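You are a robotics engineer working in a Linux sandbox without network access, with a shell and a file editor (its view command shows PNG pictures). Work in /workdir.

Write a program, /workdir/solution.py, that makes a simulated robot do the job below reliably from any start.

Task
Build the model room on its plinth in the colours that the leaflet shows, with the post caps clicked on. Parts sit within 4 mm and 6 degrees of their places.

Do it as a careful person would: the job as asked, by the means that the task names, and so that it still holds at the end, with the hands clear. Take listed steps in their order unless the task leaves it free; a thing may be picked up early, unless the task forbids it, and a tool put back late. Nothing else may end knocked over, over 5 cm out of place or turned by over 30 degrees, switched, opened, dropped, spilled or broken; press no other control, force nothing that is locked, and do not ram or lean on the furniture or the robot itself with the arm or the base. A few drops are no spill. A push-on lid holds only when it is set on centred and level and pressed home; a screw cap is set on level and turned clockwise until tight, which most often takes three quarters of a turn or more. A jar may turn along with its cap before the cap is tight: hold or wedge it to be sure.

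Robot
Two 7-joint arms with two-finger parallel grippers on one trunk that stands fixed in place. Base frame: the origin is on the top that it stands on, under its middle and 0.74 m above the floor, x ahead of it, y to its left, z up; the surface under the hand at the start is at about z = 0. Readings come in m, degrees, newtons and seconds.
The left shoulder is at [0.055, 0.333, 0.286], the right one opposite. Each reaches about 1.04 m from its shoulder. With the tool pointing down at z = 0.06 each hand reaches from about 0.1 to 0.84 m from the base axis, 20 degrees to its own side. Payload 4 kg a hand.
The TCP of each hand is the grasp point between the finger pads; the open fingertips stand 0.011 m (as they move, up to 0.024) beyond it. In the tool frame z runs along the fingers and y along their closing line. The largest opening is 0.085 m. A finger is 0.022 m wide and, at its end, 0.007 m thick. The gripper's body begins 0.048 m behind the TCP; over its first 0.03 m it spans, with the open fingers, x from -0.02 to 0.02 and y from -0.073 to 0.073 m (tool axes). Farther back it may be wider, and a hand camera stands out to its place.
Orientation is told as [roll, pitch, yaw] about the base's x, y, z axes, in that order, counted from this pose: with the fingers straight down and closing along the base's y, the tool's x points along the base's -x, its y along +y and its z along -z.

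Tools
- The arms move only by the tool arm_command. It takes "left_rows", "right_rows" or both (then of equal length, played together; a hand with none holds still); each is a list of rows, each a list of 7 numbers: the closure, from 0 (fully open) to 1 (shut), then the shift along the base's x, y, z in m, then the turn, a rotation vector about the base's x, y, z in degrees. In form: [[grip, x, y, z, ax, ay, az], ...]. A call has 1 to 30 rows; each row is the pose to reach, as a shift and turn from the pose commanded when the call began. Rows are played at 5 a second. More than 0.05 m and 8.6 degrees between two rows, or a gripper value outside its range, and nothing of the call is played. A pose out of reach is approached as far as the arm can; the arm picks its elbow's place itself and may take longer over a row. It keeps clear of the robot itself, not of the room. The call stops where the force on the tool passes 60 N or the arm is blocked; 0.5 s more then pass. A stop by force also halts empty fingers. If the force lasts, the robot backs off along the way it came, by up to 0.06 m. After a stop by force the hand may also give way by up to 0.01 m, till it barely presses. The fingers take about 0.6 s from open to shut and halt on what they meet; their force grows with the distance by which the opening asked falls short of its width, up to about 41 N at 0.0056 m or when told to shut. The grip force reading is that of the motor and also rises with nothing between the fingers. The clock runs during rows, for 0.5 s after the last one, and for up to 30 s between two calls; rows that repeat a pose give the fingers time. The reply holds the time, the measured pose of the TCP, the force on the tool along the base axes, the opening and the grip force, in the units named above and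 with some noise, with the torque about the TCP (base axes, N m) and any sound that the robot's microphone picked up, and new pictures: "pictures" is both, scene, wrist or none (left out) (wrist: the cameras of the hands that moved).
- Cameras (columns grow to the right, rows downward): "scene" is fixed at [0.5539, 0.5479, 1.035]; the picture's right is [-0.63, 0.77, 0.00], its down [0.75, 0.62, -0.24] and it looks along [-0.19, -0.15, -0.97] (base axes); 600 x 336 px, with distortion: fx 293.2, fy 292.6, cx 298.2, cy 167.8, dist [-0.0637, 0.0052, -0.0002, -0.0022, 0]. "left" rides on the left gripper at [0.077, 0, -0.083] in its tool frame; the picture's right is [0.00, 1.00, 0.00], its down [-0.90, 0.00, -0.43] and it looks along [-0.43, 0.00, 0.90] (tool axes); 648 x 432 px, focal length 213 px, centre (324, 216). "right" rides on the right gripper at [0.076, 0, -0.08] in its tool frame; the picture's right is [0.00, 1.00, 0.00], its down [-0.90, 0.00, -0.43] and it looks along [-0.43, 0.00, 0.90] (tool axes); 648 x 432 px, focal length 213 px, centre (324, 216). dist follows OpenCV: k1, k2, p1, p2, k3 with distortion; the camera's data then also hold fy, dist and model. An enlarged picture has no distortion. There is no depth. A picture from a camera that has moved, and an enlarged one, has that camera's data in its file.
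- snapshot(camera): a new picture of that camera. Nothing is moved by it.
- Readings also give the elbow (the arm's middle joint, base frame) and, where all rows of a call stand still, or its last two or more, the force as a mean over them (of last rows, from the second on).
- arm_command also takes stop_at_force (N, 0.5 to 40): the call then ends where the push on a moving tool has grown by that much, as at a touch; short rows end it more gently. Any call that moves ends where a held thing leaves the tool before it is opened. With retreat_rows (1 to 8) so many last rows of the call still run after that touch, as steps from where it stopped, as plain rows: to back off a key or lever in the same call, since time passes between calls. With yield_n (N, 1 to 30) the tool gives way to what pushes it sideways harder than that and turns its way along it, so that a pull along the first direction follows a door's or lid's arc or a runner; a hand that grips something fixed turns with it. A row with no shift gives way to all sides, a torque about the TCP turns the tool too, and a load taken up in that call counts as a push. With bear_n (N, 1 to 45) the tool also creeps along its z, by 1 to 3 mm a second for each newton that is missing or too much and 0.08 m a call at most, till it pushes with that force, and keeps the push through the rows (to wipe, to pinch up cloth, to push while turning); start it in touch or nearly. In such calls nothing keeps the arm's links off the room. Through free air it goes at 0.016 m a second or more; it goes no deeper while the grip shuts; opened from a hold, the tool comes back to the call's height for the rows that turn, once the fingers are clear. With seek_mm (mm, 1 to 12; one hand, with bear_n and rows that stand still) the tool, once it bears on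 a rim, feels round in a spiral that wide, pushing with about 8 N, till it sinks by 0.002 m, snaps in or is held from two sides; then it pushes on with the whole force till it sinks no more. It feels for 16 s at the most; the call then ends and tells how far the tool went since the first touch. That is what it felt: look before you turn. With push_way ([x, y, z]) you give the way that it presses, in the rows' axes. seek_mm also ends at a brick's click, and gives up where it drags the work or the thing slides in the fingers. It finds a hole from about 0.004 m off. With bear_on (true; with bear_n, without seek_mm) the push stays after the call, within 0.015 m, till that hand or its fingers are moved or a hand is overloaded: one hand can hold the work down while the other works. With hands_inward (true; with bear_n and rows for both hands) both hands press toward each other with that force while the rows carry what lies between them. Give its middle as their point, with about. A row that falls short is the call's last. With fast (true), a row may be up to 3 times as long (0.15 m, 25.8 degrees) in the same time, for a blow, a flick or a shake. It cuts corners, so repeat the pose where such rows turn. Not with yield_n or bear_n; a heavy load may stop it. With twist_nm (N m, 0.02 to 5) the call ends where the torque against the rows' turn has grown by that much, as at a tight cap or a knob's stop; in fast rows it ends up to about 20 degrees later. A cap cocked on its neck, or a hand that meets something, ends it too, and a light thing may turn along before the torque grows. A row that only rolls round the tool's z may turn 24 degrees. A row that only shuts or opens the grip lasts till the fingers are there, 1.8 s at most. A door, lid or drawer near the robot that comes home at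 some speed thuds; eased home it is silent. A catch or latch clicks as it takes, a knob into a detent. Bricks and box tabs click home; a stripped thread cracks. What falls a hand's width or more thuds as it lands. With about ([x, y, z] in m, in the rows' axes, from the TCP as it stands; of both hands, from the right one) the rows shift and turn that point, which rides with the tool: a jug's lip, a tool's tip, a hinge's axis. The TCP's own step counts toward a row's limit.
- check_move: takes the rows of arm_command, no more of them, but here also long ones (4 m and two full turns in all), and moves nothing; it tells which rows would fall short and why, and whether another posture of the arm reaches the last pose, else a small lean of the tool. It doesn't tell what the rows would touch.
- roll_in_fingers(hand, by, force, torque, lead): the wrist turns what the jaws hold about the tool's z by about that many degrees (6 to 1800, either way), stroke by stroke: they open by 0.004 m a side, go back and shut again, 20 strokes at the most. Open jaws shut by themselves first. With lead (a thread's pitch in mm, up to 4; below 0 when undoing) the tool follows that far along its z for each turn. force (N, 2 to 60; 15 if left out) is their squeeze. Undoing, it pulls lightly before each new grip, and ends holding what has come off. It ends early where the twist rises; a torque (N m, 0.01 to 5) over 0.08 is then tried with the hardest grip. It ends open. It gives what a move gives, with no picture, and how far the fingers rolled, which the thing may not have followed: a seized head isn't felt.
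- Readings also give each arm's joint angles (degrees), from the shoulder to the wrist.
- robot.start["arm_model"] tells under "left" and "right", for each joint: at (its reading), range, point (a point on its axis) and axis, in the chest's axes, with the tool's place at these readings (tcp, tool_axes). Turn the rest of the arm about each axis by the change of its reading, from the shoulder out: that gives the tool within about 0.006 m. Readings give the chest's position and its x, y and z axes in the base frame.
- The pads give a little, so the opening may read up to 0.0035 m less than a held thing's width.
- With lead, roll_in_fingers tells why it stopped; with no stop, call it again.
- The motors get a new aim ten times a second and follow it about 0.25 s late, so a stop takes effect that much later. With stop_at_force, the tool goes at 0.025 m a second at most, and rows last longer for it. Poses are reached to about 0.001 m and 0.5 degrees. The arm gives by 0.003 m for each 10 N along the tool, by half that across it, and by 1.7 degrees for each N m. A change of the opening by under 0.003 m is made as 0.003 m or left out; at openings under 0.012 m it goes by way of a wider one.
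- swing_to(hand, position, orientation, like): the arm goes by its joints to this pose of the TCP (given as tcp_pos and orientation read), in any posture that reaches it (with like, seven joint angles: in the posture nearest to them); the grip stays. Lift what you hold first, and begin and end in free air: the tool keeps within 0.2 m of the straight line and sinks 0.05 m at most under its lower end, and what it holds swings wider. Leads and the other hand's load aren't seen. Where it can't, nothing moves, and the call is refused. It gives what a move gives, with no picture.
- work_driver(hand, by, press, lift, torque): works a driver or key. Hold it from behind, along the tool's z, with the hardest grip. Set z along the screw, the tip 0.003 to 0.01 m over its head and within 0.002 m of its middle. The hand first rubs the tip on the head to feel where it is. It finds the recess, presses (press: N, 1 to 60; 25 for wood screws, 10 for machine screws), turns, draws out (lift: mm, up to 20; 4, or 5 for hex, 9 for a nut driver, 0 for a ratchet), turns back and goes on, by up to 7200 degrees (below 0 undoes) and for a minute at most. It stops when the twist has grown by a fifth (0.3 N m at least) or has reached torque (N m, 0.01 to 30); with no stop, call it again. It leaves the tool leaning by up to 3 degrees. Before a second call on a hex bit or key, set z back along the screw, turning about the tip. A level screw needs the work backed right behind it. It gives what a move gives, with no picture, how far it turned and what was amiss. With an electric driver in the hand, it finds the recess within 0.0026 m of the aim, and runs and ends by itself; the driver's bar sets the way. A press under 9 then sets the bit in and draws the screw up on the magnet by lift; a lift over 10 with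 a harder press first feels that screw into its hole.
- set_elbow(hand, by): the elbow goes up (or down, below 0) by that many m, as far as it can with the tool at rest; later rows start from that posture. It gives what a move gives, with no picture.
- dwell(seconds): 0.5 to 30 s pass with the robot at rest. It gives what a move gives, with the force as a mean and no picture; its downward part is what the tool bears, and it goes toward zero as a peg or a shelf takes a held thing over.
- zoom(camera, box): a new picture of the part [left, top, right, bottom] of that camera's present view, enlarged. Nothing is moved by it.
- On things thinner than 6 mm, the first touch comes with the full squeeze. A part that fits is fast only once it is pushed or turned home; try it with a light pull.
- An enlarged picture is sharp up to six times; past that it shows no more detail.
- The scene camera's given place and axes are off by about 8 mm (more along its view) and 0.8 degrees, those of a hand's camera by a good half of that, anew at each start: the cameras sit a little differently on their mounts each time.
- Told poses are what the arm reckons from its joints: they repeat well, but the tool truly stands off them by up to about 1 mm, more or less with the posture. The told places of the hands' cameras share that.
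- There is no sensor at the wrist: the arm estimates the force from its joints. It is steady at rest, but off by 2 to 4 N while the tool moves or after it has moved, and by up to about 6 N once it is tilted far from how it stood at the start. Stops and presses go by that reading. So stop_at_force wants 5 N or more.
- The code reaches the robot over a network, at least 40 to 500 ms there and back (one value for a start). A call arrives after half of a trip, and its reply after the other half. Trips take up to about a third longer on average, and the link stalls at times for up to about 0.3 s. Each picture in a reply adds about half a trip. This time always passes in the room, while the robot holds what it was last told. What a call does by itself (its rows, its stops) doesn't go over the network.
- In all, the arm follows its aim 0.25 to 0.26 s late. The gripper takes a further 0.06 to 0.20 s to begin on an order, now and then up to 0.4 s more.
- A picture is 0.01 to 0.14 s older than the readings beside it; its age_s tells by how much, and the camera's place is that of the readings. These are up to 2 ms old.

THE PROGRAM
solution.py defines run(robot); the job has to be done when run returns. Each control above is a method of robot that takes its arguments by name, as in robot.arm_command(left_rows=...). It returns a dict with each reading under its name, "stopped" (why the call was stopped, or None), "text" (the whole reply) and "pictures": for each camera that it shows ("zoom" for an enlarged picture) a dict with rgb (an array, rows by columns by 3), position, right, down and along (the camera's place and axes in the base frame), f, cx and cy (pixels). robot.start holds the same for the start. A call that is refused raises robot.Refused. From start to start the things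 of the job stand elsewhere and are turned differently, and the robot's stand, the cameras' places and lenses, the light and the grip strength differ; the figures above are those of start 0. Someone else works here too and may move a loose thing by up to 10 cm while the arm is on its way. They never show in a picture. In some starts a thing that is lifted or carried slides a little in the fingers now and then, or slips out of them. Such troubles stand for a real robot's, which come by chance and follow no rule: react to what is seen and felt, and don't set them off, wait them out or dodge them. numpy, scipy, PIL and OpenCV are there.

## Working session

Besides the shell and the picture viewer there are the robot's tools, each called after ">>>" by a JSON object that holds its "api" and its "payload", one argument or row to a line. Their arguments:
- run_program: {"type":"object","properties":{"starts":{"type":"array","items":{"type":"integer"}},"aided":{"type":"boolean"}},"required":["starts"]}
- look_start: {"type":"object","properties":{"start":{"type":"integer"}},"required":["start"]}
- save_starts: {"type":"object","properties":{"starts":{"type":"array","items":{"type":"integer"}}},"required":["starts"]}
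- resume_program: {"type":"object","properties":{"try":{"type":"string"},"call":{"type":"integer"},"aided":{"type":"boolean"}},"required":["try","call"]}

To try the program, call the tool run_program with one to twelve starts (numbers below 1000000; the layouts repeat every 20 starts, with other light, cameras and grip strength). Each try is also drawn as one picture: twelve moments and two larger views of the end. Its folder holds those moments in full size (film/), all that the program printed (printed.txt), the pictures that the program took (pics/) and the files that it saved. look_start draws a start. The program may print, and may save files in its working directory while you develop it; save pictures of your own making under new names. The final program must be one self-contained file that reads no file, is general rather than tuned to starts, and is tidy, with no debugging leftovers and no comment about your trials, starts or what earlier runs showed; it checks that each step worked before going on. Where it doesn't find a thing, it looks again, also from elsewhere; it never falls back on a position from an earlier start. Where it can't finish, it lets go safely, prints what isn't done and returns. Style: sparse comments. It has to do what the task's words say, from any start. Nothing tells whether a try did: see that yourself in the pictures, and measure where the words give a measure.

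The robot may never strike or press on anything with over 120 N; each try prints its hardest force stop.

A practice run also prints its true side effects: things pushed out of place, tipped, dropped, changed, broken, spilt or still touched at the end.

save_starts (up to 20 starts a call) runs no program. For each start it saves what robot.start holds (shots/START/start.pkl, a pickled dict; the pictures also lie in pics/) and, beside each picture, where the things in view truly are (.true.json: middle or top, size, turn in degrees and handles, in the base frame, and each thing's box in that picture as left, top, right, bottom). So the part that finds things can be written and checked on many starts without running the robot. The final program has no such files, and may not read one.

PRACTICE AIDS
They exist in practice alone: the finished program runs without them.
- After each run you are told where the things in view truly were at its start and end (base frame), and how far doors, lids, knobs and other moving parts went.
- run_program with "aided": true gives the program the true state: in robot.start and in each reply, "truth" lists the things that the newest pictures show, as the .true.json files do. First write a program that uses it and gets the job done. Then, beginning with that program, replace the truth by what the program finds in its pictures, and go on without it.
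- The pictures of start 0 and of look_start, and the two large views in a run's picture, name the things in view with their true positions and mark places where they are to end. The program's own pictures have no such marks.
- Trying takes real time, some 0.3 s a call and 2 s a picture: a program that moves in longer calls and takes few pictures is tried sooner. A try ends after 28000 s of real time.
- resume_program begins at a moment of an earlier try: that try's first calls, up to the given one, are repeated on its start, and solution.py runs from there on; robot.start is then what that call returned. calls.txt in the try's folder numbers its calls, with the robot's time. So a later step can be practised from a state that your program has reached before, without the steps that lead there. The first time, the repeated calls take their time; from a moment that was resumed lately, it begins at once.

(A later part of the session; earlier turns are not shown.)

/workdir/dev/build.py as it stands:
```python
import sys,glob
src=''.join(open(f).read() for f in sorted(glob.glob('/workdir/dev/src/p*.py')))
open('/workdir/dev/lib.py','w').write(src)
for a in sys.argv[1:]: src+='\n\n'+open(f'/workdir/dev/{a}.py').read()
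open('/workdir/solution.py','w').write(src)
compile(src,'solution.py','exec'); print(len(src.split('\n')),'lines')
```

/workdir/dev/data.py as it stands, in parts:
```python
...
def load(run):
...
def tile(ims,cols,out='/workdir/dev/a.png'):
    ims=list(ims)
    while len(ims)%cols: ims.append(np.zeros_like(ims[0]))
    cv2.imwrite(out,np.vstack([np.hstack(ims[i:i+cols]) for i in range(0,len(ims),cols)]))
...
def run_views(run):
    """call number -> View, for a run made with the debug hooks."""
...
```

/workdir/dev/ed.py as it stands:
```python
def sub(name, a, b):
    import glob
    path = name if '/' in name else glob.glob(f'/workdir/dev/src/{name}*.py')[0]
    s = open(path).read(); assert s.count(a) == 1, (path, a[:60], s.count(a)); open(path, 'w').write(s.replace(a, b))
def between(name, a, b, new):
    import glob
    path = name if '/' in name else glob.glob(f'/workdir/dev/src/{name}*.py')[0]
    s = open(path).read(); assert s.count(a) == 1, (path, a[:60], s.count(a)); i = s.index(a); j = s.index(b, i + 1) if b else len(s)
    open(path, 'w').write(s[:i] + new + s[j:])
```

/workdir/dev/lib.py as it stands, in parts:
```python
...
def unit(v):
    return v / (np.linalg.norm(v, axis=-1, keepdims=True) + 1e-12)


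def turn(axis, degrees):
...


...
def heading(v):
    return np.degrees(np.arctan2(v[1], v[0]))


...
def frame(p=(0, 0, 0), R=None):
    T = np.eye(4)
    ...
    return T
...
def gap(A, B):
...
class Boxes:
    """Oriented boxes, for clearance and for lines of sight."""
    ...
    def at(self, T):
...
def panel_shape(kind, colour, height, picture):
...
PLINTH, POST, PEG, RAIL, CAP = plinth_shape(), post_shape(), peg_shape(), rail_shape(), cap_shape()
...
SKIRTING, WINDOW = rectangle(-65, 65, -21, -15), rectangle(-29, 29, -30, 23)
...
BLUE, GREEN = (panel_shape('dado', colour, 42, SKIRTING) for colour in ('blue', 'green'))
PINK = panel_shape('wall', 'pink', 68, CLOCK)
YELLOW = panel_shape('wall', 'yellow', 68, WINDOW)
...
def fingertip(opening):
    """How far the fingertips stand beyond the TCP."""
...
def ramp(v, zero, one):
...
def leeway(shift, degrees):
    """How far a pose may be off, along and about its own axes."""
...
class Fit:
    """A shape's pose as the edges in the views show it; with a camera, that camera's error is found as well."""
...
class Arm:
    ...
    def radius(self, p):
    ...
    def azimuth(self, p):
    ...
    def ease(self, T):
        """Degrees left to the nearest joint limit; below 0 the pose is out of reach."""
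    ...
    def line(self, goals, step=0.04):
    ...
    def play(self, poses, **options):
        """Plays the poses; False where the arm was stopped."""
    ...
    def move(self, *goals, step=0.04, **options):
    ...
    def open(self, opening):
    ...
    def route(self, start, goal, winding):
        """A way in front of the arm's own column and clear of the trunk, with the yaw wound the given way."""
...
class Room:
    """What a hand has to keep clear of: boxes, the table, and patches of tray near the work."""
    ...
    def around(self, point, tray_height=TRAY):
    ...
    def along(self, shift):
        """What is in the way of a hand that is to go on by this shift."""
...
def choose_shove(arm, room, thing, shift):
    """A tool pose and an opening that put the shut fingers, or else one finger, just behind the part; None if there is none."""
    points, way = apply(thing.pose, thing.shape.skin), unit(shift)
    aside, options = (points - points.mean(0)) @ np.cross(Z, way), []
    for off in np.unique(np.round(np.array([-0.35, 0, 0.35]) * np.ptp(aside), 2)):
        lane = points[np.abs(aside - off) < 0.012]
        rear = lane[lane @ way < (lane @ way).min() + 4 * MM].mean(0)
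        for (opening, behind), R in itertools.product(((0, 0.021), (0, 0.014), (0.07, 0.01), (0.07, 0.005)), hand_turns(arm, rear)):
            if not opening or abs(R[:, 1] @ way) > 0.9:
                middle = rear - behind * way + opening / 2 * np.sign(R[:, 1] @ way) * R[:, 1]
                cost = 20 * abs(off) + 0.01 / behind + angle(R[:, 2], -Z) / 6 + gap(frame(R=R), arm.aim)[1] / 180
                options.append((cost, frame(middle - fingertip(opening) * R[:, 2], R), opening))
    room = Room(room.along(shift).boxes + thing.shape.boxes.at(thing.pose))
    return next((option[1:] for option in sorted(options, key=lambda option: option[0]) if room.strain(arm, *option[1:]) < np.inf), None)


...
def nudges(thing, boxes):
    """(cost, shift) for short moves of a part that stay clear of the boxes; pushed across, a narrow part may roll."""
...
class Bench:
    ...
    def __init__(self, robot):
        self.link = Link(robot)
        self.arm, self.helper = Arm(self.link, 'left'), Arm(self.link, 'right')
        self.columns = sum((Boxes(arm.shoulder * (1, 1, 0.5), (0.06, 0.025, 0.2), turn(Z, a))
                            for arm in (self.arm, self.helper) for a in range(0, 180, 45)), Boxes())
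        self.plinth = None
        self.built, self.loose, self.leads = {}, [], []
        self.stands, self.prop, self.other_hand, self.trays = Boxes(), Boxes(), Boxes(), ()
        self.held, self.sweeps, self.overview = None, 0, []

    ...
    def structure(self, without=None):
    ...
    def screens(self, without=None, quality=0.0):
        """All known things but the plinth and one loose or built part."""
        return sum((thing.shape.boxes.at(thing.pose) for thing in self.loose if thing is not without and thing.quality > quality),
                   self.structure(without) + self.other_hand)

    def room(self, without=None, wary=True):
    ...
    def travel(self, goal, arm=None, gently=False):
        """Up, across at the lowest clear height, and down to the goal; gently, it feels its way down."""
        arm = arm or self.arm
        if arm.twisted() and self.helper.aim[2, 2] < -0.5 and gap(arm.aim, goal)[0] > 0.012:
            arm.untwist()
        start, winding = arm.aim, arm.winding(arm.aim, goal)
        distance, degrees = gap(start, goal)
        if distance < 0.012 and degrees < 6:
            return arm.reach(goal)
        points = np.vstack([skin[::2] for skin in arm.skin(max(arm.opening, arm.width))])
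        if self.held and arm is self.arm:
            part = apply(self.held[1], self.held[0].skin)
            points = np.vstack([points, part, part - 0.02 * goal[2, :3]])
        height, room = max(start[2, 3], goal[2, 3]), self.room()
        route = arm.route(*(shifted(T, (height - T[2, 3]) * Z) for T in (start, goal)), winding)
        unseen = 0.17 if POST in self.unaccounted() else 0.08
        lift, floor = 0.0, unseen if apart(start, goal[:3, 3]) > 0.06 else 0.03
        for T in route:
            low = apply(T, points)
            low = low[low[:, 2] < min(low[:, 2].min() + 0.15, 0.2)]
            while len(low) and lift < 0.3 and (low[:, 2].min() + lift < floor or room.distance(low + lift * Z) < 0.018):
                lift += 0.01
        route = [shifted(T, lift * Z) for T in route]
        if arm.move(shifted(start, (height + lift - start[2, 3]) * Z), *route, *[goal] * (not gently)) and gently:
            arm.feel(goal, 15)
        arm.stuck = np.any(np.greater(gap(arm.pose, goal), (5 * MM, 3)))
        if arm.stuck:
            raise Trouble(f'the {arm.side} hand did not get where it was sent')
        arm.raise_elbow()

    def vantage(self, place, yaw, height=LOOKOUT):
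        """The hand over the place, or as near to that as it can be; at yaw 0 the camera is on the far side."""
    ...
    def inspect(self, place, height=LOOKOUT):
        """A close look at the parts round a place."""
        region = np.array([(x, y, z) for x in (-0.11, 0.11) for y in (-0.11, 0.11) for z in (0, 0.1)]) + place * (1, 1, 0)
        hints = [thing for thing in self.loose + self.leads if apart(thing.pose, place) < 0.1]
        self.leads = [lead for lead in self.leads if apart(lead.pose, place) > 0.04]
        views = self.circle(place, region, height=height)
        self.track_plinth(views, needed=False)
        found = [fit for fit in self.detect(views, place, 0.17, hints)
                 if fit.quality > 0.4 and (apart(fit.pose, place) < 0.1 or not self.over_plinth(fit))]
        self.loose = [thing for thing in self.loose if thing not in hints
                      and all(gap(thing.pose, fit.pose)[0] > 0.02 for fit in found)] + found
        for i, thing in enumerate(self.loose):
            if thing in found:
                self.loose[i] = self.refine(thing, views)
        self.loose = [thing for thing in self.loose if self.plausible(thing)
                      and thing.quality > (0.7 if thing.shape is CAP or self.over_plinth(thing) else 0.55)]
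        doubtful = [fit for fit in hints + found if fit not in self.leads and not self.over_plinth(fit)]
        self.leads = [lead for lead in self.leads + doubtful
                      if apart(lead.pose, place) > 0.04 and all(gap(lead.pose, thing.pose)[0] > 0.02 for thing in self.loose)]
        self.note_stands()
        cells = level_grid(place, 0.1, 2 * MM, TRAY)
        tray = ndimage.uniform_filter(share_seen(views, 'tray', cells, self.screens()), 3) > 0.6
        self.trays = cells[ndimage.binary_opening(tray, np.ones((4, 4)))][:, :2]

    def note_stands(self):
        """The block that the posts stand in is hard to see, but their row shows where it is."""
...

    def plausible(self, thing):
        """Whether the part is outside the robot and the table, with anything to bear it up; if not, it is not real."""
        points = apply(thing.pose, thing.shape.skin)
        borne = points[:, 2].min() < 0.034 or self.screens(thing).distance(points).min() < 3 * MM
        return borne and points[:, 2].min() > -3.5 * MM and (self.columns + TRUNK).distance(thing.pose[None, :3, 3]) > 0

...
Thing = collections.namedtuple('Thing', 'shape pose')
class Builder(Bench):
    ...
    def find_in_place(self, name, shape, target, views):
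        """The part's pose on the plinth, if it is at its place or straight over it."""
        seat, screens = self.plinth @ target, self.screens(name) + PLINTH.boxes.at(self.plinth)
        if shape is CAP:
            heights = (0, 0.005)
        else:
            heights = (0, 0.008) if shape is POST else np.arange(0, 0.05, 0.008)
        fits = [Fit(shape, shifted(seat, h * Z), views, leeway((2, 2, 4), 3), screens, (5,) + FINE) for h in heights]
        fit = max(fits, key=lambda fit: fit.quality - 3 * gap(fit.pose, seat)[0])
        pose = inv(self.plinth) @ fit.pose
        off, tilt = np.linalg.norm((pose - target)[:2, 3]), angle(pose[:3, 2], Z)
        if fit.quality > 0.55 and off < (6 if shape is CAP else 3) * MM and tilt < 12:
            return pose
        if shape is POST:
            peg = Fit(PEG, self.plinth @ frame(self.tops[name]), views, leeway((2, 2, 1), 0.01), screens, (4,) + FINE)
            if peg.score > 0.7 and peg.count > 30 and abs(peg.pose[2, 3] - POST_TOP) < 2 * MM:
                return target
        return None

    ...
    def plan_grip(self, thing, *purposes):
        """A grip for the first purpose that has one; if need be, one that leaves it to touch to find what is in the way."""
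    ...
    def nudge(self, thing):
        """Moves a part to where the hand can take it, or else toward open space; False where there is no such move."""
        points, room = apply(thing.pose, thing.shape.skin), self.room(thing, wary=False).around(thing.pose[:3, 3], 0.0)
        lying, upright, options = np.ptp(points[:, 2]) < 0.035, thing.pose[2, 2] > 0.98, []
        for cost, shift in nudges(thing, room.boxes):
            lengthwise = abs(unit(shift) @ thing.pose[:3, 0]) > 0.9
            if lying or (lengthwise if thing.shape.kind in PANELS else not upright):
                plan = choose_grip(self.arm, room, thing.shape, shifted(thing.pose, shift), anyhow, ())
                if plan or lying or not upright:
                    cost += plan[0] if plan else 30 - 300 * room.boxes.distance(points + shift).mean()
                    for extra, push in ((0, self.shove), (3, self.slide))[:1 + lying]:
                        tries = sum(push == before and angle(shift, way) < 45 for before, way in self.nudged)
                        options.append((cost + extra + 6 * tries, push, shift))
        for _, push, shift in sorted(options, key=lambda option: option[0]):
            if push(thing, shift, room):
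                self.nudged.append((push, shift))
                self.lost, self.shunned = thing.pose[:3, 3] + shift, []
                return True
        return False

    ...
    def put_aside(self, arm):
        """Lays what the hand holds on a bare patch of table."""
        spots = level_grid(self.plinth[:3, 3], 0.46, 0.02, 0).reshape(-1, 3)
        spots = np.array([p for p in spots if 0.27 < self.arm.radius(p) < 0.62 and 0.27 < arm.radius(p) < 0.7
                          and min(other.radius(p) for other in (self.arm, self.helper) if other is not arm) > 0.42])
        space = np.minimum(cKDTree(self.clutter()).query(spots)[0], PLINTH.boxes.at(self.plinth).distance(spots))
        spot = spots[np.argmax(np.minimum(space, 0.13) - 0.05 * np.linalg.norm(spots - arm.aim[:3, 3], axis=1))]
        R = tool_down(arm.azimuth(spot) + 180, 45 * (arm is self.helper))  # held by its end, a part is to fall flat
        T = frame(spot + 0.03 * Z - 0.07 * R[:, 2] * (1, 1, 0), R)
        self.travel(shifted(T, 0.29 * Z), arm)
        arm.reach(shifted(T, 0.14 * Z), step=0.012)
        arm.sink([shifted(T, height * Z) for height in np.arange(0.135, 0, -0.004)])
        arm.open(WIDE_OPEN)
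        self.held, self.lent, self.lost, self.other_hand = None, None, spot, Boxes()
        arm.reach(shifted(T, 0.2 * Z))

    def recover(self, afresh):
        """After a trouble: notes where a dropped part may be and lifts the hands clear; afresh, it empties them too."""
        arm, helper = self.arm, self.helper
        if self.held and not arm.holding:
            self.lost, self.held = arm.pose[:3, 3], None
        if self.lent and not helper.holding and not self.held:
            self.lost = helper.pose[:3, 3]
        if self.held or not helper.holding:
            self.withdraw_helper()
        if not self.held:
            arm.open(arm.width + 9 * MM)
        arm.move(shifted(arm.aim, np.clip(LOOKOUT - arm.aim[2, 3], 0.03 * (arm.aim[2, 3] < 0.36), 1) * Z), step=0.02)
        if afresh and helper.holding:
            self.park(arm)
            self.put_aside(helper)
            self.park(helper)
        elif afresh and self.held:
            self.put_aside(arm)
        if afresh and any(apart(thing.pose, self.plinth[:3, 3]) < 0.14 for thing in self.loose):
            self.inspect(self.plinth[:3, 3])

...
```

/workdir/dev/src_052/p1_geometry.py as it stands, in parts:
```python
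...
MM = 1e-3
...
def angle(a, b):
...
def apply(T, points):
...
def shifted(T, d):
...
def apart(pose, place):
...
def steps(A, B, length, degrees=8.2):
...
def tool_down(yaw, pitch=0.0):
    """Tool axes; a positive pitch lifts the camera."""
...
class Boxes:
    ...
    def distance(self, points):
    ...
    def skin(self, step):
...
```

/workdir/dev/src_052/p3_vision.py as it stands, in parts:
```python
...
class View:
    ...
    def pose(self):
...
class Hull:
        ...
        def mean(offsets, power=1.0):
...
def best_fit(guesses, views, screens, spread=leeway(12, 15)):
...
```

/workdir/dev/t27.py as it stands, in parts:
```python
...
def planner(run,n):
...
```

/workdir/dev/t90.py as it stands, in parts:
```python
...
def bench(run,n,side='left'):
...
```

```bash
cd /workdir && sed -n '/^class View/,/^class Hull/p' dev/src/p3_vision.py; cat dev/t90.py | head -30
```

```text
class View:
    def __init__(self, picture, camera, hand=None):
        self.camera, self.hand = camera, hand or Boxes()
        self.told, self.rgb = told_pose(picture), np.asarray(picture['rgb'])
        self.f = np.array([picture['f'], picture.get('fy', picture['f'])])
        self.centre = np.array([picture['cx'], picture['cy']]) - 0.5
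        self.size = np.array(self.rgb.shape[1::-1])
        self.lens = list(picture['dist']) if picture.get('dist') is not None else None
        self.maps = {}

    @property
    def pose(self):
        return self.told @ self.camera.error

    @property
    def eye(self):
        return self.pose[:3, 3]

    def project(self, points, margin=1):
        """The pixels of the points, and whether they lie in the picture."""
        q = apply(inv(self.pose), points)
        flat = q[..., :2] / np.maximum(q[..., 2:], 1e-3)
        inside = q[..., 2] > 0.02
        if self.lens:
            r2 = (flat ** 2).sum(-1, keepdims=True)
            inside &= r2[..., 0] < 2.5
            flat = flat * (1 + self.lens[0] * r2 + self.lens[1] * r2 ** 2)
        pixels = self.centre + self.f * flat
        return pixels, inside & np.all((pixels >= margin) & (pixels <= self.size - 1 - margin), -1)

    def smooth(self):
        if 'rgb' not in self.maps:
            rgb = cv2.GaussianBlur(self.rgb.astype(np.float32), (0, 0), 0.8) * self.camera.balance
            red = rgb[..., 0][tint(rgb, 'wood') > 0.5]
            exposure = np.clip(np.percentile(red, 70) / 170, 0.7, 1.3) if len(red) > 5000 else 1
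            self.maps['rgb'] = rgb / np.float32(exposure)
        return self.maps['rgb']

    def tint(self, colour):
        """How much each pixel looks like that colour, from 0 to 1."""
        if colour not in self.maps:
            self.maps[colour] = tint(self.smooth(), colour).astype(np.float32)
        return self.maps[colour]

    def cover(self, boxes):
        """The pixels that the boxes cover."""
        mask = np.zeros(self.rgb.shape[:2], np.uint8)
        for corners in boxes.corners():
            pixels = np.clip(self.project(corners)[0], -1e4, 1e4)
            if (apply(inv(self.pose), corners)[:, 2] > 0).all():
                cv2.fillConvexPoly(mask, cv2.convexHull(pixels.round().astype(np.int32)), 1)
        return mask > 0


# Lowest and highest hue, their tolerance, lowest and highest saturation.
HUES = {'pink': (-12, 12, 9, 0.21, 0.55), 'green': (105, 158, 16, 0.21, 0.6), 'blue': (208, 238, 9, 0.34, 0.8),
        'wood': (24, 40, 4, 0.24, 0.6), 'table': (33.5, 40, 2, 0.2, 0.52), 'tray': (24, 31.8, 2, 0.3, 0.65)}


def tint(rgb, colour):
    hue, saturation, value = cv2.split(cv2.cvtColor(rgb, cv2.COLOR_RGB2HSV))
    hue = (hue + 60) % 360 - 60

    def band(low, high, soft):
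        return ramp(hue, low - soft, low) * ramp(hue, high + soft, high)

    if colour == 'white':
        warmth = (rgb[..., 0] - rgb[..., 2]) / (value + 1)
        pale = ramp(saturation + 0.001 * np.minimum(value, 190), 0.385, 0.305)
        return pale * ramp(value + 600 * np.clip(warmth, -0.1, 0.13), 115, 150)
    if colour in ('gold', 'yellow'):
        rich = ramp(saturation + 0.03 * (hue - 30), 0.68, 0.82) * ramp(value, 30, 55)
        shine = np.maximum(ramp(saturation, 0.3, 0.42), ramp(value, 190, 220) * (colour == 'gold'))
        return rich * shine * band(27 if colour == 'gold' else 40, 60, 5)
    low, high, soft, faint, strong = HUES[colour]
    return (band(low, high, soft) * ramp(saturation, faint - 0.08, faint) * ramp(saturation, strong + 0.08, strong)
            * ramp(value, 14, 26))


def share_seen(views, colour, points, screens):
    """For each point, the share of the views that see it in which it has the colour."""
    yes, seen = 0, 0
    for view in views:
        pixels, inside = view.project(points)
        clear = inside * sample((~view.cover(screens + view.hand.grown(2 * MM))).astype(np.float32), pixels)
        yes, seen = yes + clear * sample(view.tint(colour), pixels), seen + clear
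    return yes / (seen + 0.05)


def balance_on_plinth(views, plinth):
    points = apply(plinth, np.array([p for t in range(-55, 56, 5) for p in ((t, 78, 22), (-78, t, 22))]) * MM)
    seen = [sample(view.rgb, pixels[inside]) for view in views for pixels, inside in [view.project(points)]]
    white = np.median(np.vstack(seen), 0)
    views[0].camera.balance = (white.mean() / white).astype(np.float32)
    for view in views:
        view.maps.clear()


# ---------------------------------------------------------------- fitting a shape to pictures

BLUR = 0.2 * MM  # how much larger or smaller than it is a part may look


def visible_edges(shape, pose, view, screens):
    """Edge samples in sight: own point, pixel, outward normal, gain per metre of shift, and whether the colour ends."""
    eye = apply(inv(pose), view.eye)
    point, tangent, face1, face2, sort = np.split(shape.edges, [3, 6, 9, 12], 1)
    sort, sight = sort[:, 0], unit(eye - point)
    lit1, lit2 = (sight * face1).sum(1), (sight * face2).sum(1)
    rim = (lit1 > 0) != (lit2 > 0)
    crease = (sort != SMOOTH) & (np.minimum(lit1, lit2) > (0.03 if shape.kind in PANELS else 0.1))
    keep = np.where(sort == MARK, lit2 > 0.2, rim | crease)
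    keep &= np.abs((sight * tangent).sum(1)) < 0.95
    keep &= view.project(apply(pose, point), 4)[1]
    point, tangent, sight, sort, rim = point[keep], tangent[keep], sight[keep], sort[keep], rim[keep]
    across = unit(np.cross(tangent, sight))
    outward = np.where((sort == MARK)[:, None], face1[keep], face1[keep] + face2[keep])
    across *= np.where((across * outward).sum(1) < 0, -1, 1)[:, None]
    body, others = shape.boxes.grown(-0.4 * MM), (screens + view.hand.grown(1.5 * MM)).at(inv(pose))
    keep = ~body.hides(eye, point) & ~others.hides(eye, point + 1.5 * MM * sight)
    ends = (sort == MARK) | (rim & (sort != DETAIL) & ~body.hides(eye, point + 1.5 * MM * across, np.inf))
    point, tangent, across, ends = point[keep], tangent[keep], across[keep], ends[keep]
    pixel, ahead, beside = (view.project(apply(pose, point + 1e-4 * d))[0] for d in (0 * tangent, tangent, across))
    normal = unit((ahead - pixel)[:, ::-1] * (1, -1))
    gain = ((beside - pixel) * normal).sum(1) / 1e-4
    return point, across, pixel, normal * np.sign(gain)[:, None], np.abs(gain), ends


def match_edges(shape, pose, view, screens, reach):
    """For each edge sample in sight, how far off the picture's best edge lies and how good it is."""
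    point, across, pixel, normal, gain, ends = visible_edges(shape, pose, view, screens)
    steps = np.arange(-15, 16)
    stride = np.maximum(reach * gain / 11, 0.5)
    line = pixel[:, None] + (stride[:, None] * steps)[..., None] * normal[:, None]
    rgb, like = sample(view.smooth(), line), sample(view.tint(shape.colour), line)
    slope = np.linalg.norm(rgb[:, 2:] - rgb[:, :-2], axis=2)[:, 2:-2] / np.minimum(2 * stride, 3)[:, None]
    slope /= rgb.mean(2)[:, 3:-3] + 60
    inner = (like[:, :-6] + like[:, 1:-5]) / 2
    outer = (like[:, 6:] + like[:, 5:-1]) / 2
    offsets = stride[:, None] * steps[3:-3]
    fitting = np.where(ends[:, None], 0.25 + 0.75 * np.clip(inner - outer, -0.2, 1), 0.5 * np.maximum(inner, outer) + 0.1)
    merit = slope / (slope + 0.08) * fitting
    peak = np.zeros_like(merit, bool)
    peak[:, 1:-1] = (slope[:, 1:-1] >= slope[:, :-2]) & (slope[:, 1:-1] > slope[:, 2:])
    nearness = np.exp(-0.5 * (offsets / np.maximum(0.7 * reach * gain, 1.5)[:, None]) ** 2)
    best = np.clip((merit * peak * nearness).argmax(1), 1, merit.shape[1] - 2)
    rows = np.arange(len(best))
    before, here, after = (slope[rows, best + k] for k in (-1, 0, 1))
    shift = offsets[rows, best] + stride * np.clip(0.5 * (before - after) / (before - 2 * here + after - 1e-9), -0.5, 0.5)
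    return point, across, shift / gain, (merit * peak)[rows, best].clip(0), np.hypot(0.25 * MM, 0.5 / gain), ends


def surface(shape, pose, views, screens):
    """The share of the shape, where it is in sight, that has its colour, and how much it looks like metal there."""
    points, likes, lights = apply(pose, shape.skin[::1 if shape is CAP else 3] * 0.9), [], []
    for view in views:
        pixels, inside = view.project(points)
        pixels = pixels[inside & ~(screens + view.hand).hides(view.eye, points)]
        likes.append(sample(view.tint(shape.colour), pixels))
        lights.append(sample(view.smooth(), pixels)[:, 1])
    likes, lights = np.concatenate(likes), np.concatenate(lights)
    dim, usual, bright = np.percentile(np.r_[lights[likes > 0.8], 128], (8, 50, 92))
    return likes.sum() / (len(likes) + 2), ramp(1 - dim / bright, 0.1, 0.3) * (0.5 + 0.5 * ramp(usual, 122, 104))


def cap_faces(pose, views, screens):
    """Over 1 where the underside shows the bore; under 1 where it does not, or where the top shows a hole."""
    votes = []
    for view in views:
        side = np.sign((view.eye - pose[:3, 3]) @ pose[:3, 2])
        rings = apply(pose, np.array([[r * bearing(a) + 8 * side * Z for a in range(0, 360, 20)] for r in (2, 3.3, 7.5, 9)]) * MM)
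        pixels, inside = view.project(rings)
        hidden = (screens + view.hand).hides(view.eye, rings.reshape(-1, 3))
        if inside.all() and not hidden.any() and angle(view.eye - pose[:3, 3], side * pose[:3, 2]) < 68:
            light = sample(view.smooth(), pixels)[..., 1] + 1
            middle = np.percentile(light[:2], 15) / np.percentile(light[2:], 30)
            votes.append(1 - 0.5 * ramp(middle, 0.6, 0.35) if side > 0 else 0.7 + 0.5 * ramp(middle, 0.85, 0.6))
    return np.mean(votes) if votes else 1.0


def tenon_seen(pose, views, screens):
    """Over 1 where a post shows its tenon, under 1 where it does not, as when it is the other way round."""
    return 0.8 + 0.35 * ramp(Fit(FOOT, pose, views, leeway(0.1, 0.1), screens, (1.2,)).match, 0.06, 0.2)


def run_on(shape, pose, views, screens):
    """How white it is beyond one end of a bar, as where the bar is only a strip of something larger."""
    way, shares = np.eye(3)[shape.size.argmax()], []
    for side in (way, -way):
        points = apply(pose, np.outer((shape.skin @ side).max() + np.array([8, 14, 20]) * MM, side))
        whites = np.concatenate([
            sample(view.tint('white'), pixels[inside & ~(screens + view.hand).hides(view.eye, points, np.inf)])
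            for view in views for pixels, inside in [view.project(points)]])
        shares.append(whites.sum() / (len(whites) + 1))
    return max(shares)


def skirting(pose, views, screens):
    """Over 1 where a dado panel shows white along its foot, under 1 where it shows something else there."""
    whites = [[0.67]]
    for view in views:
        side = np.sign((view.eye - pose[:3, 3]) @ pose[:3, 1])
        strip = apply(pose, np.array([(x, 3 * side, -18) for x in range(-56, 57, 8)]) * MM)
        pixels, inside = view.project(strip)
        if angle(view.eye - pose[:3, 3], side * pose[:3, 1]) < 65:
            whites.append(sample(view.tint('white'), pixels[inside & ~(screens + view.hand).hides(view.eye, strip)]))
    return 0.8 + 0.3 * np.concatenate(whites).mean()


def twist(T):
    return np.r_[T[:3, 3], np.radians(rotvec(T[:3, :3]))]


def untwist(v):
    return frame(v[:3], Rotation.from_rotvec(v[3:]).as_matrix())


def leeway(shift, degrees):
    """How far a pose may be off, along and about its own axes."""
    return np.r_[np.broadcast_to(shift, 3) * MM, np.radians(np.broadcast_to(degrees, 3))]


class Fit:
    """A shape's pose as the edges in the views show it; with a camera, that camera's error is found as well."""

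    def __init__(self, shape, guess, views, spread, screens=None, reach=(10, 7, 5, 3, 2, 1.2, 1.2), camera=None, pivot=0 * Z):
        self.shape, self.pose, screens = shape, guess, screens or Boxes()
        prior = np.eye(13)
        prior[:3, 3:6] = np.cross(np.eye(3), pivot).T
        prior /= np.r_[spread, leeway(6, 0.8) if camera else np.full(6, 1e-7), BLUR][:, None]
        prior = prior.T @ prior
        for r in reach:
            found = [match_edges(shape, self.pose, view, screens, r * MM) for view in views]
            point, across, shift, merit, noise, ends = map(np.concatenate, zip(*found))
            J = np.c_[across, np.cross(point, across), np.zeros((len(point), 6)), ends]
            if camera:
                J[:, 6:12] = np.vstack([self.camera_rows(view, *f[:2]) for view, f in zip(views, found)])
            off = np.r_[twist(inv(guess) @ self.pose), twist(camera.error) if camera else np.zeros(6), 0]
            step = np.zeros(13)
            for scale in (1, 0.6, 0.35, 0.25):
                miss = (shift - J @ step) / np.maximum(scale * r * MM, 1.3 * noise)
                weight = merit * np.where(ends, 1, 0.5) / (1 + miss ** 2) ** 2 / (4 * noise ** 2 + (0.5 * r * MM) ** 2)
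                step = np.linalg.solve(J.T @ (J * weight[:, None]) + prior, J.T @ (weight * shift) - prior @ off)
            self.pose = self.pose @ untwist(step[:6])
            if camera:
                camera.error = camera.error @ untwist(step[6:12])
        hit = ramp(merit, 0.04, 0.25) * np.exp(-0.5 * ((shift - J @ step) / (2 * noise)) ** 2)
        self.count = int(ends.sum())
        self.score = hit[ends].sum() / (self.count + 5)
        self.match = self.score + 0.3 * hit[~ends].sum() / ((~ends).sum() + 5)
        fill, metal = surface(shape, self.pose, views, screens)
        self.quality = self.match * ramp(fill, 0.15, 0.6)
        if shape is CAP:
            self.quality *= metal * cap_faces(self.pose, views, screens)
        elif shape is POST and self.pose[2, 2] < 0.99:
            self.quality *= tenon_seen(self.pose, views, screens)
        elif shape.kind == 'dado' and self.pose[2, 2] < 0.7:
            self.quality *= skirting(self.pose, views, screens)
        if shape in (POST, RAIL) and self.pose[2, 3] < 0.065:
            self.quality *= 1 - 0.8 * ramp(run_on(shape, self.pose, views, screens), 0.45, 0.75)

    def camera_rows(self, view, point, across):
        T = inv(view.pose) @ self.pose
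        q, g = apply(T, point), across @ T[:3, :3].T
        return -np.hstack([g, np.cross(q, g)])


# ---------------------------------------------------------------- finding the plinth

def plinth_pattern(yaw, cell):
    ticks = np.arange(-0.145, 0.1451, cell / 2)
    x, y = np.moveaxis(np.stack(np.meshgrid(ticks, ticks, indexing='ij'), -1) @ turn(Z, yaw)[:2, :2] / MM, -1, 0)
    white = (np.maximum(abs(x), abs(y)) < 95) & (np.maximum(abs(x - 13), abs(y + 13)) > 74)
    for sx, sy in SOCKETS:
        white &= np.maximum(abs(x - sx), abs(y - sy)) > 7
    near = np.maximum(abs(x), abs(y)) < 112
    pattern = cv2.GaussianBlur(white.astype(np.float32), (0, 0), 1.5)[::2, ::2]
    return pattern, near[::2, ::2].astype(np.float32)


def plinth_guesses(view, cell=0.005):
    """Poses where the view shows a white border round a wooden floor, with how well, best first."""
    xs, ys = np.arange(-0.1, 0.9, cell), np.arange(-1.0, 1.0, cell)
    grid = np.stack(np.meshgrid(xs, ys, [DECK], indexing='ij'), -1)[:, :, 0]
    pixels, inside = view.project(grid)
    seen = (inside & ~np.array([view.hand.hides(view.eye, row) for row in grid])).astype(np.float32)
    rgb = sample(view.smooth(), pixels) + 10
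    pale = (rgb.min(-1) / rgb.max(-1) * ramp(rgb.min(-1), 50, 130)).astype(np.float32) * seen
    best, best_yaw = 0, 0
    for yaw in range(0, 360, 6):
        pattern, near = plinth_pattern(yaw, cell)
        n, p, pp, a, aa, ap = (cv2.filter2D(image, -1, kernel * near, borderType=cv2.BORDER_CONSTANT) for image, kernel in (
            (seen, 1), (seen, pattern), (seen, pattern ** 2), (pale, 1), (pale ** 2, 1), (pale, pattern)))
        n = np.maximum(n, 1)
        match = (ap - a * p / n) / np.sqrt((np.maximum(aa - a * a / n, 0) + 0.002 * n) * (np.maximum(pp - p * p / n, 0) + 1))
        match *= np.sqrt(n / near.sum())
        best, best_yaw = np.maximum(best, match), np.where(match > best, yaw, best_yaw)
    peaks = np.argwhere((best == ndimage.maximum_filter(best, 21)) & (best > 0.4))
    return sorted(((float(best[i, j]), frame((xs[i], ys[j], 0), turn(Z, best_yaw[i, j]))) for i, j in peaks), key=lambda g: -g[0])


# ---------------------------------------------------------------- finding the parts

VOXEL = 4 * MM


class Hull:
from t27 import *
def bench(run,n,side='left'):
    V=run_views(run); m=V[n].m
    st=pickle.load(open(f'/workdir/shots/{int(run.split("start")[1])%20}/start.pkl','rb'))
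    r=FakeRobot(); r.start=st; b=Builder(r)
    if m['side']=='right': b.arm,b.helper=b.helper,b.arm
    b.plinth=m['plinth']; b.built={k:(s,T) for k,s,T in STEPS if k in m['built']}
    return b,V
def show(fs):
    for f in fs: print('  ',f.shape.kind,f.shape.colour,round(f.quality,2),np.round(f.pose[:3,3]*1e3,1),round(heading(f.pose[:3,0]),1),round(angle(f.pose[:3,2],Z),1))
if __name__=='__main__':
    b,V=bench('046_start7',73); ns=[n for n in V if 66<n<=73]; print(ns)
    views=[V[n] for n in ns]; place=np.array([.279,.59,.162])
    known=b.structure(); hull=Hull(views,{'white'},place,.17,BORDER.at(b.plinth)+known)
    for m,w in hull.bars(): print(np.round(m*1e3),np.round(w,2))
    show(b.detect(views,place,.17))
    tile([cv2.resize(v.rgb[...,::-1],None,fx=.75,fy=.75) for v in views],3)
```

```bash
cd /workdir/dev && sed -n 110,150p src/p2_parts.py | grep -n "YELLOW\|PINK\|PARTS\|PANELS" ; cat > t107.py <<'EOF'
from t90 import *
b,V=bench('052_start362',569); ns=[n for n in V if 563<n<=569]; print(ns)
ims=[V[n].rgb[...,::-1] for n in ns]
b2,V2=bench('052_start357',30); ns2=[n for n in V2 if V2[n].m['built'] and len(V2[n].m['built'])==7][:3]; print(ns2)
ims+=[V2[n].rgb[...,::-1] for n in ns2]
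tile([cv2.resize(i,(432,288)) for i in ims],3)
EOF
python3 t107.py; grep -n "truth" debug.py | head; python3 - <<'EOF'
import pickle
m=pickle.load(open('/workdir/runs/052_start362/meta.pkl','rb'))
print(m[5].keys()); print([t for t in m[40].get('truth',[]) if 'grey' in str(t)])
EOF
```

```text
24:PINK = panel_shape('wall', 'pink', 68, CLOCK)
25:YELLOW = panel_shape('wall', 'yellow', 68, WINDOW)
26:PANELS, GROOVED = ('dado', 'wall'), ('dado', 'wall', 'rail')
27:PARTS = [POST, RAIL, CAP, BLUE, GREEN, PINK, YELLOW]
[565, 567, 569]
[328, 330, 332]
3:_S = dict(n=0, truth=[], job=None, depth=0)
11:    ts = [t for t in _S['truth'] if _NAMES.get(t['name']) is shape]
26:    if r.get('truth'): _S['truth'] = r['truth']
79:    _meta.append(dict(n=_S['n'], side=arm.side, tool=arm.pose, width=arm.width, truth=_S['truth'], error=arm.camera.error.copy(), balance=arm.camera.balance,
100:    ts = _S['truth']; pl = [t for t in ts if t['name'] == 'model plinth']
127:    _S['truth'] = robot.start.get('truth') or []
dict_keys(['n', 'side', 'tool', 'width', 'truth', 'error', 'balance', 'plinth', 'built', 'held'])
[{'name': 'grey window wall', 'centre': [0.326, 0.072, 0.042], 'size': [0.13, 0.006, 0.068], 'yaw': 84.0, 'tilt': 0, 'foot_top_z': [0.008, 0.076]}]
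```

View /workdir/dev/a.png

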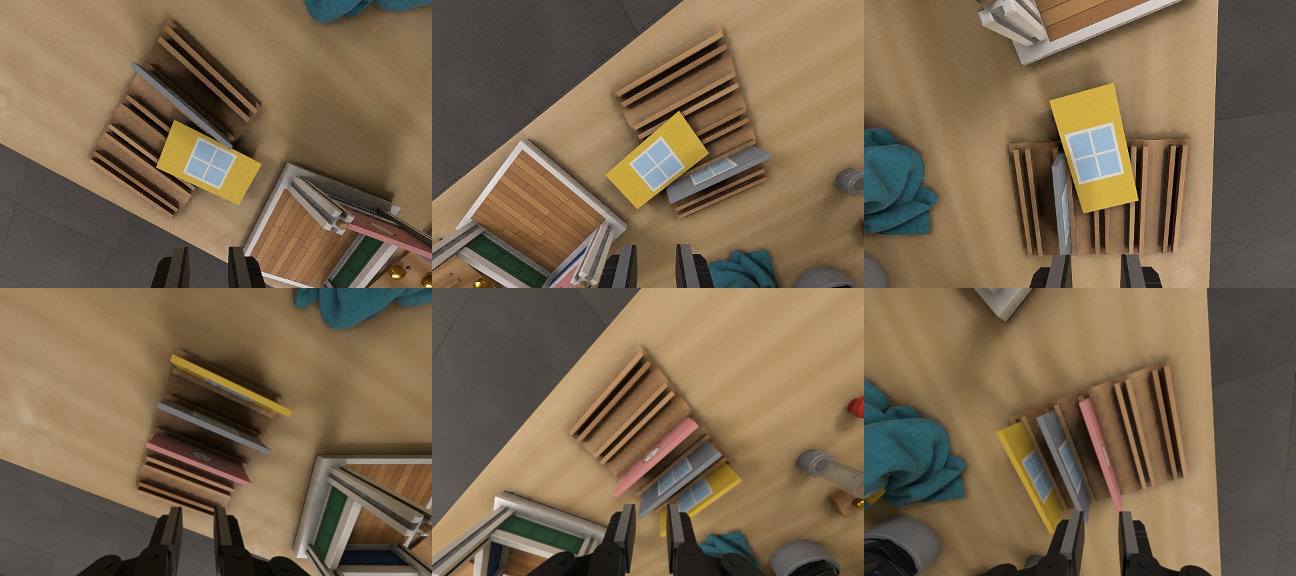

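```bash
cd /workdir/dev && cat > e101.py <<'EOF'
from ed import *
sub('p2', """YELLOW = panel_shape('wall', 'yellow', 68, WINDOW)
""", """YELLOW = panel_shape('wall', 'yellow', 68, WINDOW)
SPARE = panel_shape('wall', 'grey', 68, WINDOW)
""")
sub('p3', """    if colour == 'white':
        warmth = (rgb[..., 0] - rgb[..., 2]) / (value + 1)
""", """    warmth = (rgb[..., 0] - rgb[..., 2]) / (value + 1)
    if colour == 'grey':
        return ramp(warmth, 0.2, 0.08) * ramp(saturation, 0.34, 0.24) * ramp(value, 14, 26) * ramp(value, 190, 160)
    if colour == 'white':
""")
EOF
python3 e101.py; cd ..; python3 dev/build.py; cd dev; cat > t108.py <<'EOF'
from t90 import *
import re,sys,time
for run in sys.argv[1:]:
    log=open(f'/workdir/runs/{run}/log.txt').read()
    ns=[int(m.group(1)) for m in re.finditer(r'^\[(\d+)\]  pick (?:wall|dado)/',log,re.M)]
    V=run_views(run)
    for n in ns[:9]:
        k=[i for i in V if i<=n][-3:]; views=[V[i] for i in k]; m=views[-1].m
        tr={t['name']:t for t in m['truth']}
        if 'grey window wall' not in tr: continue
        P=lambda t:frame(np.array(t['centre']),turn(Z,t['yaw']))
        g=P(tr['grey window wall'])
        scr=sum((s.boxes.at(P(tr[k])) for k,s in (('pink clock wall',PINK),('yellow window wall',YELLOW),('green dado panel',GREEN),('blue dado panel',BLUE)) if k in tr and tr[k]['tilt']<5),Boxes())
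        out=[]
        for dy in (0,.004,-.008,.088,-.088):
            f=Fit(SPARE,g@frame((.003,dy,0)),views,leeway((8,8,1),(2,1,5)),scr)
            out.append(f'{f.quality:.2f}/{gap(f.pose,g)[0]*1e3:.0f}')
        print(run,n,*out)
EOF
python3 t108.py 052_start362 052_start357 052_start410 052_start360 049_start341 049_start337 040_start303 040_start305
```

```text
2260 lines
052_start362 156 0.96/1 0.96/1 0.96/1 0.00/86 0.00/87
052_start362 195 0.96/1 0.96/1 0.96/1 0.00/87 0.09/88
052_start362 210 0.96/1 0.96/1 0.96/1 0.00/86 0.04/89
052_start362 485 0.97/1 0.97/1 0.97/1 0.00/82 0.00/87
052_start362 518 0.99/1 0.98/1 0.99/1 0.00/86 0.00/90
052_start362 569 1.02/1 1.02/1 1.02/1 0.00/87 0.00/87
052_start362 580 1.00/1 1.00/1 1.00/1 0.00/86 0.00/88
052_start362 590 1.00/1 1.00/1 1.00/1 0.00/89 0.00/87
052_start362 606 1.00/1 1.00/1 1.00/1 0.00/87 0.00/87
052_start357 166 0.97/1 0.97/1 0.96/1 0.00/87 0.00/86
052_start357 182 0.94/2 0.94/2 0.94/2 0.00/86 0.00/85
052_start357 222 0.92/1 0.92/1 0.92/1 0.00/88 0.06/88
052_start357 332 0.95/1 0.95/1 0.85/1 0.00/85 0.00/87
052_start357 366 1.03/0 1.03/0 1.03/0 0.00/82 0.00/92
052_start410 173 0.95/2 0.95/2 0.92/1 0.00/86 0.00/87
052_start410 212 0.93/0 0.93/0 0.93/0 0.00/87 0.11/89
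052_start410 353 0.95/1 0.95/1 0.87/4 0.00/86 0.00/88
052_start410 386 1.01/1 1.01/1 1.01/1 0.00/83 0.00/92
052_start360 192 0.93/2 0.93/2 0.93/2 0.00/88 0.09/87
052_start360 231 0.94/1 0.94/1 0.94/1 0.00/87 0.03/86
052_start360 246 0.94/1 0.94/1 0.94/1 0.00/88 0.04/86
052_start360 392 0.97/1 0.97/1 0.97/1 0.00/85 0.00/90
052_start360 426 0.74/1 0.74/1 0.75/1 0.00/85 0.00/91
049_start341 177 0.92/0 0.92/0 0.93/0 0.00/89 0.00/87
049_start341 216 0.90/1 0.90/1 0.90/1 0.00/90 0.05/88
049_start341 363 0.98/1 0.98/1 0.98/1 0.00/89 0.00/89
049_start341 398 0.48/1 0.47/1 0.48/1 0.00/85 0.00/89
049_start341 415 0.80/4 0.81/4 0.80/4 0.00/87 0.00/91
049_start337 334 0.96/0 0.96/0 0.96/0 0.00/88 0.00/87
049_start337 375 0.93/1 0.93/1 0.93/1 0.00/87 0.00/88
049_start337 391 0.94/1 0.94/1 0.94/1 0.00/87 0.06/89
040_start303 193 0.96/2 0.97/2 0.97/2 0.00/90 0.00/85
040_start303 230 0.93/1 0.94/1 0.94/1 0.00/86 0.01/90
040_start303 245 0.92/2 0.92/2 0.92/2 0.00/86 0.02/90
040_start303 352 0.97/2 0.97/2 0.84/4 0.00/88 0.00/86
040_start303 385 1.00/1 1.00/1 0.97/1 0.00/83 0.00/90
040_start305 133 0.98/1 0.98/1 0.98/1 0.00/89 0.00/84
040_start305 172 0.87/1 0.87/1 0.87/1 0.00/87 0.01/90
040_start305 289 0.89/1 0.89/1 0.86/3 0.00/85 0.00/87
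040_start305 323 0.71/1 0.71/1 0.71/1 0.00/86 0.00/86
```

```bash
cd /workdir/dev && grep -n "def steps" -A6 src/p1_geometry.py; grep -n "def best_fit" -A3 src/p3_vision.py; cat > e102.py <<'EOF'
from ed import *
sub('p6', "self.stands, self.prop, self.other_hand, self.trays = Boxes(), Boxes(), Boxes(), ()\n",
 "self.stands, self.prop, self.other_hand, self.trays, self.spares = Boxes(), Boxes(), Boxes(), (), []\n")
sub('p6', """        return sum((thing.shape.boxes.at(thing.pose) for thing in self.loose if thing is not without and thing.quality > quality),
                   self.structure(without) + self.other_hand)
""", """        things = [thing for thing in self.loose if thing is not without and thing.quality > quality] + self.spares
        return sum((thing.shape.boxes.at(thing.pose) for thing in things), self.structure(without) + self.other_hand)
""")
sub('p6', """        self.note_stands()
""", """        self.note_stands()
        self.note_spare(views, place)
""")
sub('p6', """    def plausible(self, thing):
""", """    def note_spare(self, views, place):
        \"\"\"The rack also holds a wall that the model does not need; it is looked for in the slots beside the others.\"\"\"
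        racked = [thing.pose for thing in self.loose if thing.shape.kind == 'wall' and thing.pose[2, 2] > 0.99]
        slots = [T @ frame(side * 0.044 * Y) for T in racked for side in (1, -1)] + [spare.pose for spare in self.spares]
        guesses = [(SPARE, T) for T in slots if apart(T, place) < 0.14]
        if guesses:
            self.spares = []
            fit = best_fit(guesses, views, self.screens(), leeway((8, 8, 1), (2, 1, 5)))
            self.spares = [fit] * bool(fit.quality > 0.35)

    def plausible(self, thing):
""")
sub('p6', """        route = [shifted(T, lift * Z) for T in route]
        if arm.move(shifted(start, (height + lift - start[2, 3]) * Z), *route, *[goal] * (not gently)) and gently:
""", """        route = arm.line([shifted(T, lift * Z) for T in (shifted(start, (height - start[2, 3]) * Z), *route)])
        if arm.play(route + ([] if gently else steps(route[-1], goal, 0.02))) and gently:
""")
sub('p7', """            self.lost, self.held = arm.pose[:3, 3], None
""", """            self.lost, self.held = arm.pose[:3, 3], None
            if apart(self.plinth, self.lost) < 0.14:
                self.released = True  # it may have fallen into its place
""")
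sub('p7', """        if fit.quality > 0.55 and off < (6 if shape is CAP else 3) * MM and tilt < 12:
""", """        proud = shape is POST and pose[2, 3] - target[2, 3] > 4 * MM
        if fit.quality > 0.55 and off < (6 if shape is CAP else 3) * MM and tilt < 12 and not proud:
""")
sub('p7', """        R = tool_down(arm.azimuth(spot) + 180, 45 * (arm is self.helper))  # held by its end, a part is to fall flat
        T = frame(spot + 0.03 * Z - 0.07 * R[:, 2] * (1, 1, 0), R)
""", """        pitch = 45 * (arm is self.helper)  # held by its end, a part is to fall flat
        turns = [tool_down(arm.azimuth(spot) + 180 + yaw, pitch) for yaw in (0, 90, -90)]
        T = max((frame(spot + 0.03 * Z - 0.07 * R[:, 2] * (1, 1, 0), R) for R in turns),
                key=lambda T: min(20, arm.ease(shifted(T, 0.07 * Z))))
""")
sub('p5', """                options.append((cost, frame(middle - fingertip(opening) * R[:, 2], R), opening))
""", """                T = frame(middle - fingertip(opening) * R[:, 2], R)
                lift = points[:, 2].min() + 2.2 * MM - apply(T, arm.skin(opening)[0])[:, 2].min()
                if lift < 4.5 * MM:
                    options.append((cost, shifted(T, max(lift, 0) * Z), opening))
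""")
sub('p7', """                    cost += plan[0] if plan else 30 - 300 * room.boxes.distance(points + shift).mean()
""", """                    space = room.boxes.distance(points + shift).mean() + 3 * min(self.arm.radius(thing.pose[:3, 3] + shift) - 0.25, 0)
                    cost += plan[0] if plan else 30 - 300 * space
""")
EOF
python3 e102.py; cd ..; python3 dev/build.py; cd dev; ls ../runs/052_start374/*.pkl | head -5; cat > t109.py <<'EOF'
from t90 import *
import time
def trial(run,n,rounds=4):
    b,th=planner(run,n); b.arm.aim=b.vantage(th.pose[:3,3],0)
    b.loose=[t for t in b.loose if gap(t.pose,th.pose)[0]>.003]
    for k in range(rounds):
        plan=b.plan_grip(th,anyhow)
        print(run,np.round(th.pose[:3,3]*1e3),'r',round(b.arm.radius(th.pose[:3,3]),3),'plan',plan and round(plan[0],1))
        if plan: return
        done=[]
        def shove(thing,shift,room):
            s=choose_shove(b.arm,room,thing,shift); print('  shove',np.round(shift*1e3),s and (np.round(s[0][:3,3]*1e3),round(angle(s[0][:3,2],-Z)),s[1]))
            if s: done.append(shift)
            return s is not None
        def slide(thing,shift,room): print('  slide',np.round(shift*1e3)); return False
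        b.shove,b.slide=shove,slide
        t=time.time(); b.nudge(th); print('  t',round(time.time()-t))
        if not done: return
        th=Thing(th.shape,shifted(th.pose,done[0]))
if __name__=='__main__':
    trial('052_start360',444); trial('052_start360',460); trial('052_start374',141)
EOF
python3 t109.py
```

```text
117:def steps(A, B, length, degrees=8.2):
118-    n = max(1, int(np.ceil(max(np.divide(gap(A, B), (length, degrees))) - 1e-6)))
119-    return [blend(A, B, (i + 1) / n) for i in range(n)]
120-
121-
122-def tool_down(yaw, pitch=0.0):
123-    """Tool axes; a positive pitch lifts the camera."""
465:def best_fit(guesses, views, screens, spread=leeway(12, 15)):
466-    return max((Fit(shape, T, views, spread, screens) for shape, T in guesses), key=lambda fit: fit.quality)
467-
468-
2280 lines
../runs/052_start374/meta.pkl
../runs/052_start374/plan110.pkl
../runs/052_start374/plan141.pkl
../runs/052_start374/plan157.pkl
../runs/052_start374/plan173.pkl
052_start360 [391. 363.  25.] r 0.332 plan None
  shove [-16. -37.   0.] None
  slide [-16. -37.   0.]
  shove [ 46. -20.   0.] None
  slide [ 46. -20.   0.]
  shove [ 23. -10.   0.] None
  slide [ 23. -10.   0.]
  shove [ -8. -18.   0.] None
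  slide [ -8. -18.   0.]
  t 32
052_start360 [385. 353.  25.] r 0.325 plan None
  shove [-14. -38.   0.] None
  shove [ -7. -19.   0.] None
  slide [-14. -38.   0.]
  slide [ -7. -19.   0.]
  shove [ 47. -17.   0.] None
  slide [ 47. -17.   0.]
  shove [23. -9.  0.] None
  slide [23. -9.  0.]
  t 31
052_start374 [212. 418.  12.] r 0.176 plan None
  shove [ 7. 39.  0.] None
  slide [ 7. 39.  0.]
  shove [ 3. 20.  0.] (array([228., 438.,  26.]), 12, 0.07)
  t 3
052_start374 [215. 438.  12.] r 0.189 plan None
  shove [ 7. 39.  0.] (array([225., 412.,  34.]), 24, 0)
  t 1
052_start374 [222. 478.  12.] r 0.219 plan None
  shove [ 3. 20.  0.] (array([273., 485.,  28.]), 0, 0.07)
  t 1
052_start374 [225. 497.  12.] r 0.235 plan None
  shove [-25.   4.   0.] (array([277., 479.,  28.]), 0, 0.07)
  t 1
```

```bash
cd /workdir/dev && cat > t110.py <<'EOF'
from t90 import *
for n in (444,460):
  b,th=planner('052_start360',n); b.arm.aim=b.vantage(th.pose[:3,3],0); arm=b.arm
  b.loose=[t for t in b.loose if gap(t.pose,th.pose)[0]>.003]
  room0=b.room(th,wary=False).around(th.pose[:3,3],0.0)
  for shift in [s for c,s in nudges(th,room0.boxes)][:4]:
    points,way=apply(th.pose,th.shape.skin),unit(shift)
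    room=Room(room0.along(shift).boxes+th.shape.boxes.at(th.pose))
    aside=(points-points.mean(0))@np.cross(Z,way); res=[]
    for off in (-.04,0,.04):
        lane=points[np.abs(aside-off)<.012]
        if not len(lane): continue
        rear=lane[lane@way<(lane@way).min()+4*MM].mean(0)
        for by,behind,yaw in itertools.product((0,12,24,36,45),(.006,.009,.014),(0,90,180,270)):
            R=turn(np.cross(Z,way),by)@tool_down(heading(way)+yaw)
            T=frame(rear-behind*way-fingertip(0)*R[:,2],R)
            T=shifted(T,max(0,points[:,2].min()+2.2*MM-apply(T,arm.skin(0)[0])[:,2].min())*Z)
            fi,bo=(apply(T,p) for p in arm.skin(0))
            f=min(room.distance(fi+r*Z) for r in (0,.02,.05)); bd=min(room.distance(bo+r*Z) for r in (0,.02,.05))
            res.append((min(f-.0012,bd-.002,arm.ease(T)/1000),off,by,behind,yaw,round(f*1e3,1),round(bd*1e3,1),round(arm.ease(T))))
    print(n,np.round(shift*1e3)); 
    for r in sorted(res,reverse=True)[:3]: print('    ',r[1:])
EOF
python3 t110.py
```

```text
444 [ 23. -10.   0.]
     (-0.04, 45, 0.006, 180, np.float64(-2.1), np.float64(12.5), 41)
     (-0.04, 45, 0.006, 90, np.float64(-2.2), np.float64(8.9), 41)
     (-0.04, 36, 0.006, 90, np.float64(-2.5), np.float64(1.9), 51)
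444 [ 46. -20.   0.]
     (-0.04, 45, 0.006, 180, np.float64(-2.1), np.float64(12.5), 41)
     (-0.04, 45, 0.006, 90, np.float64(-2.2), np.float64(8.9), 41)
     (-0.04, 36, 0.006, 90, np.float64(-2.5), np.float64(1.9), 51)
444 [ -8. -18.   0.]
     (0.04, 45, 0.006, 180, np.float64(-1.8), np.float64(19.0), 24)
     (0.04, 45, 0.006, 0, np.float64(-1.8), np.float64(22.4), 3)
     (0, 45, 0.006, 180, np.float64(-2.1), np.float64(6.0), 10)
444 [-16. -37.   0.]
     (0.04, 45, 0.006, 180, np.float64(-1.8), np.float64(19.0), 24)
     (0.04, 45, 0.006, 0, np.float64(-1.8), np.float64(22.4), 3)
     (0, 45, 0.006, 180, np.float64(-2.1), np.float64(2.7), 10)
460 [23. -9.  0.]
     (0, 45, 0.006, 180, np.float64(-1.8), np.float64(0.8), 40)
     (0, 24, 0.006, 180, np.float64(-2.2), np.float64(5.5), 47)
     (0, 36, 0.006, 180, np.float64(-2.2), np.float64(3.5), 50)
460 [ 47. -17.   0.]
     (-0.04, 45, 0.006, 90, np.float64(-2.2), np.float64(7.9), 41)
     (0, 24, 0.006, 180, np.float64(-2.2), np.float64(-1.6), 47)
     (0, 45, 0.006, 180, np.float64(-1.8), np.float64(-1.7), 40)
460 [ -7. -19.   0.]
     (0, 45, 0.014, 180, np.float64(1.0), np.float64(9.3), 15)
     (0.04, 45, 0.014, 180, np.float64(0.1), np.float64(18.6), 29)
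     (0.04, 45, 0.014, 0, np.float64(0.1), np.float64(22.4), 4)
460 [-14. -38.   0.]
     (0, 45, 0.014, 180, np.float64(1.0), np.float64(2.0), 15)
     (0.04, 45, 0.014, 180, np.float64(0.1), np.float64(18.6), 29)
     (0.04, 45, 0.014, 0, np.float64(0.1), np.float64(22.4), 4)
```

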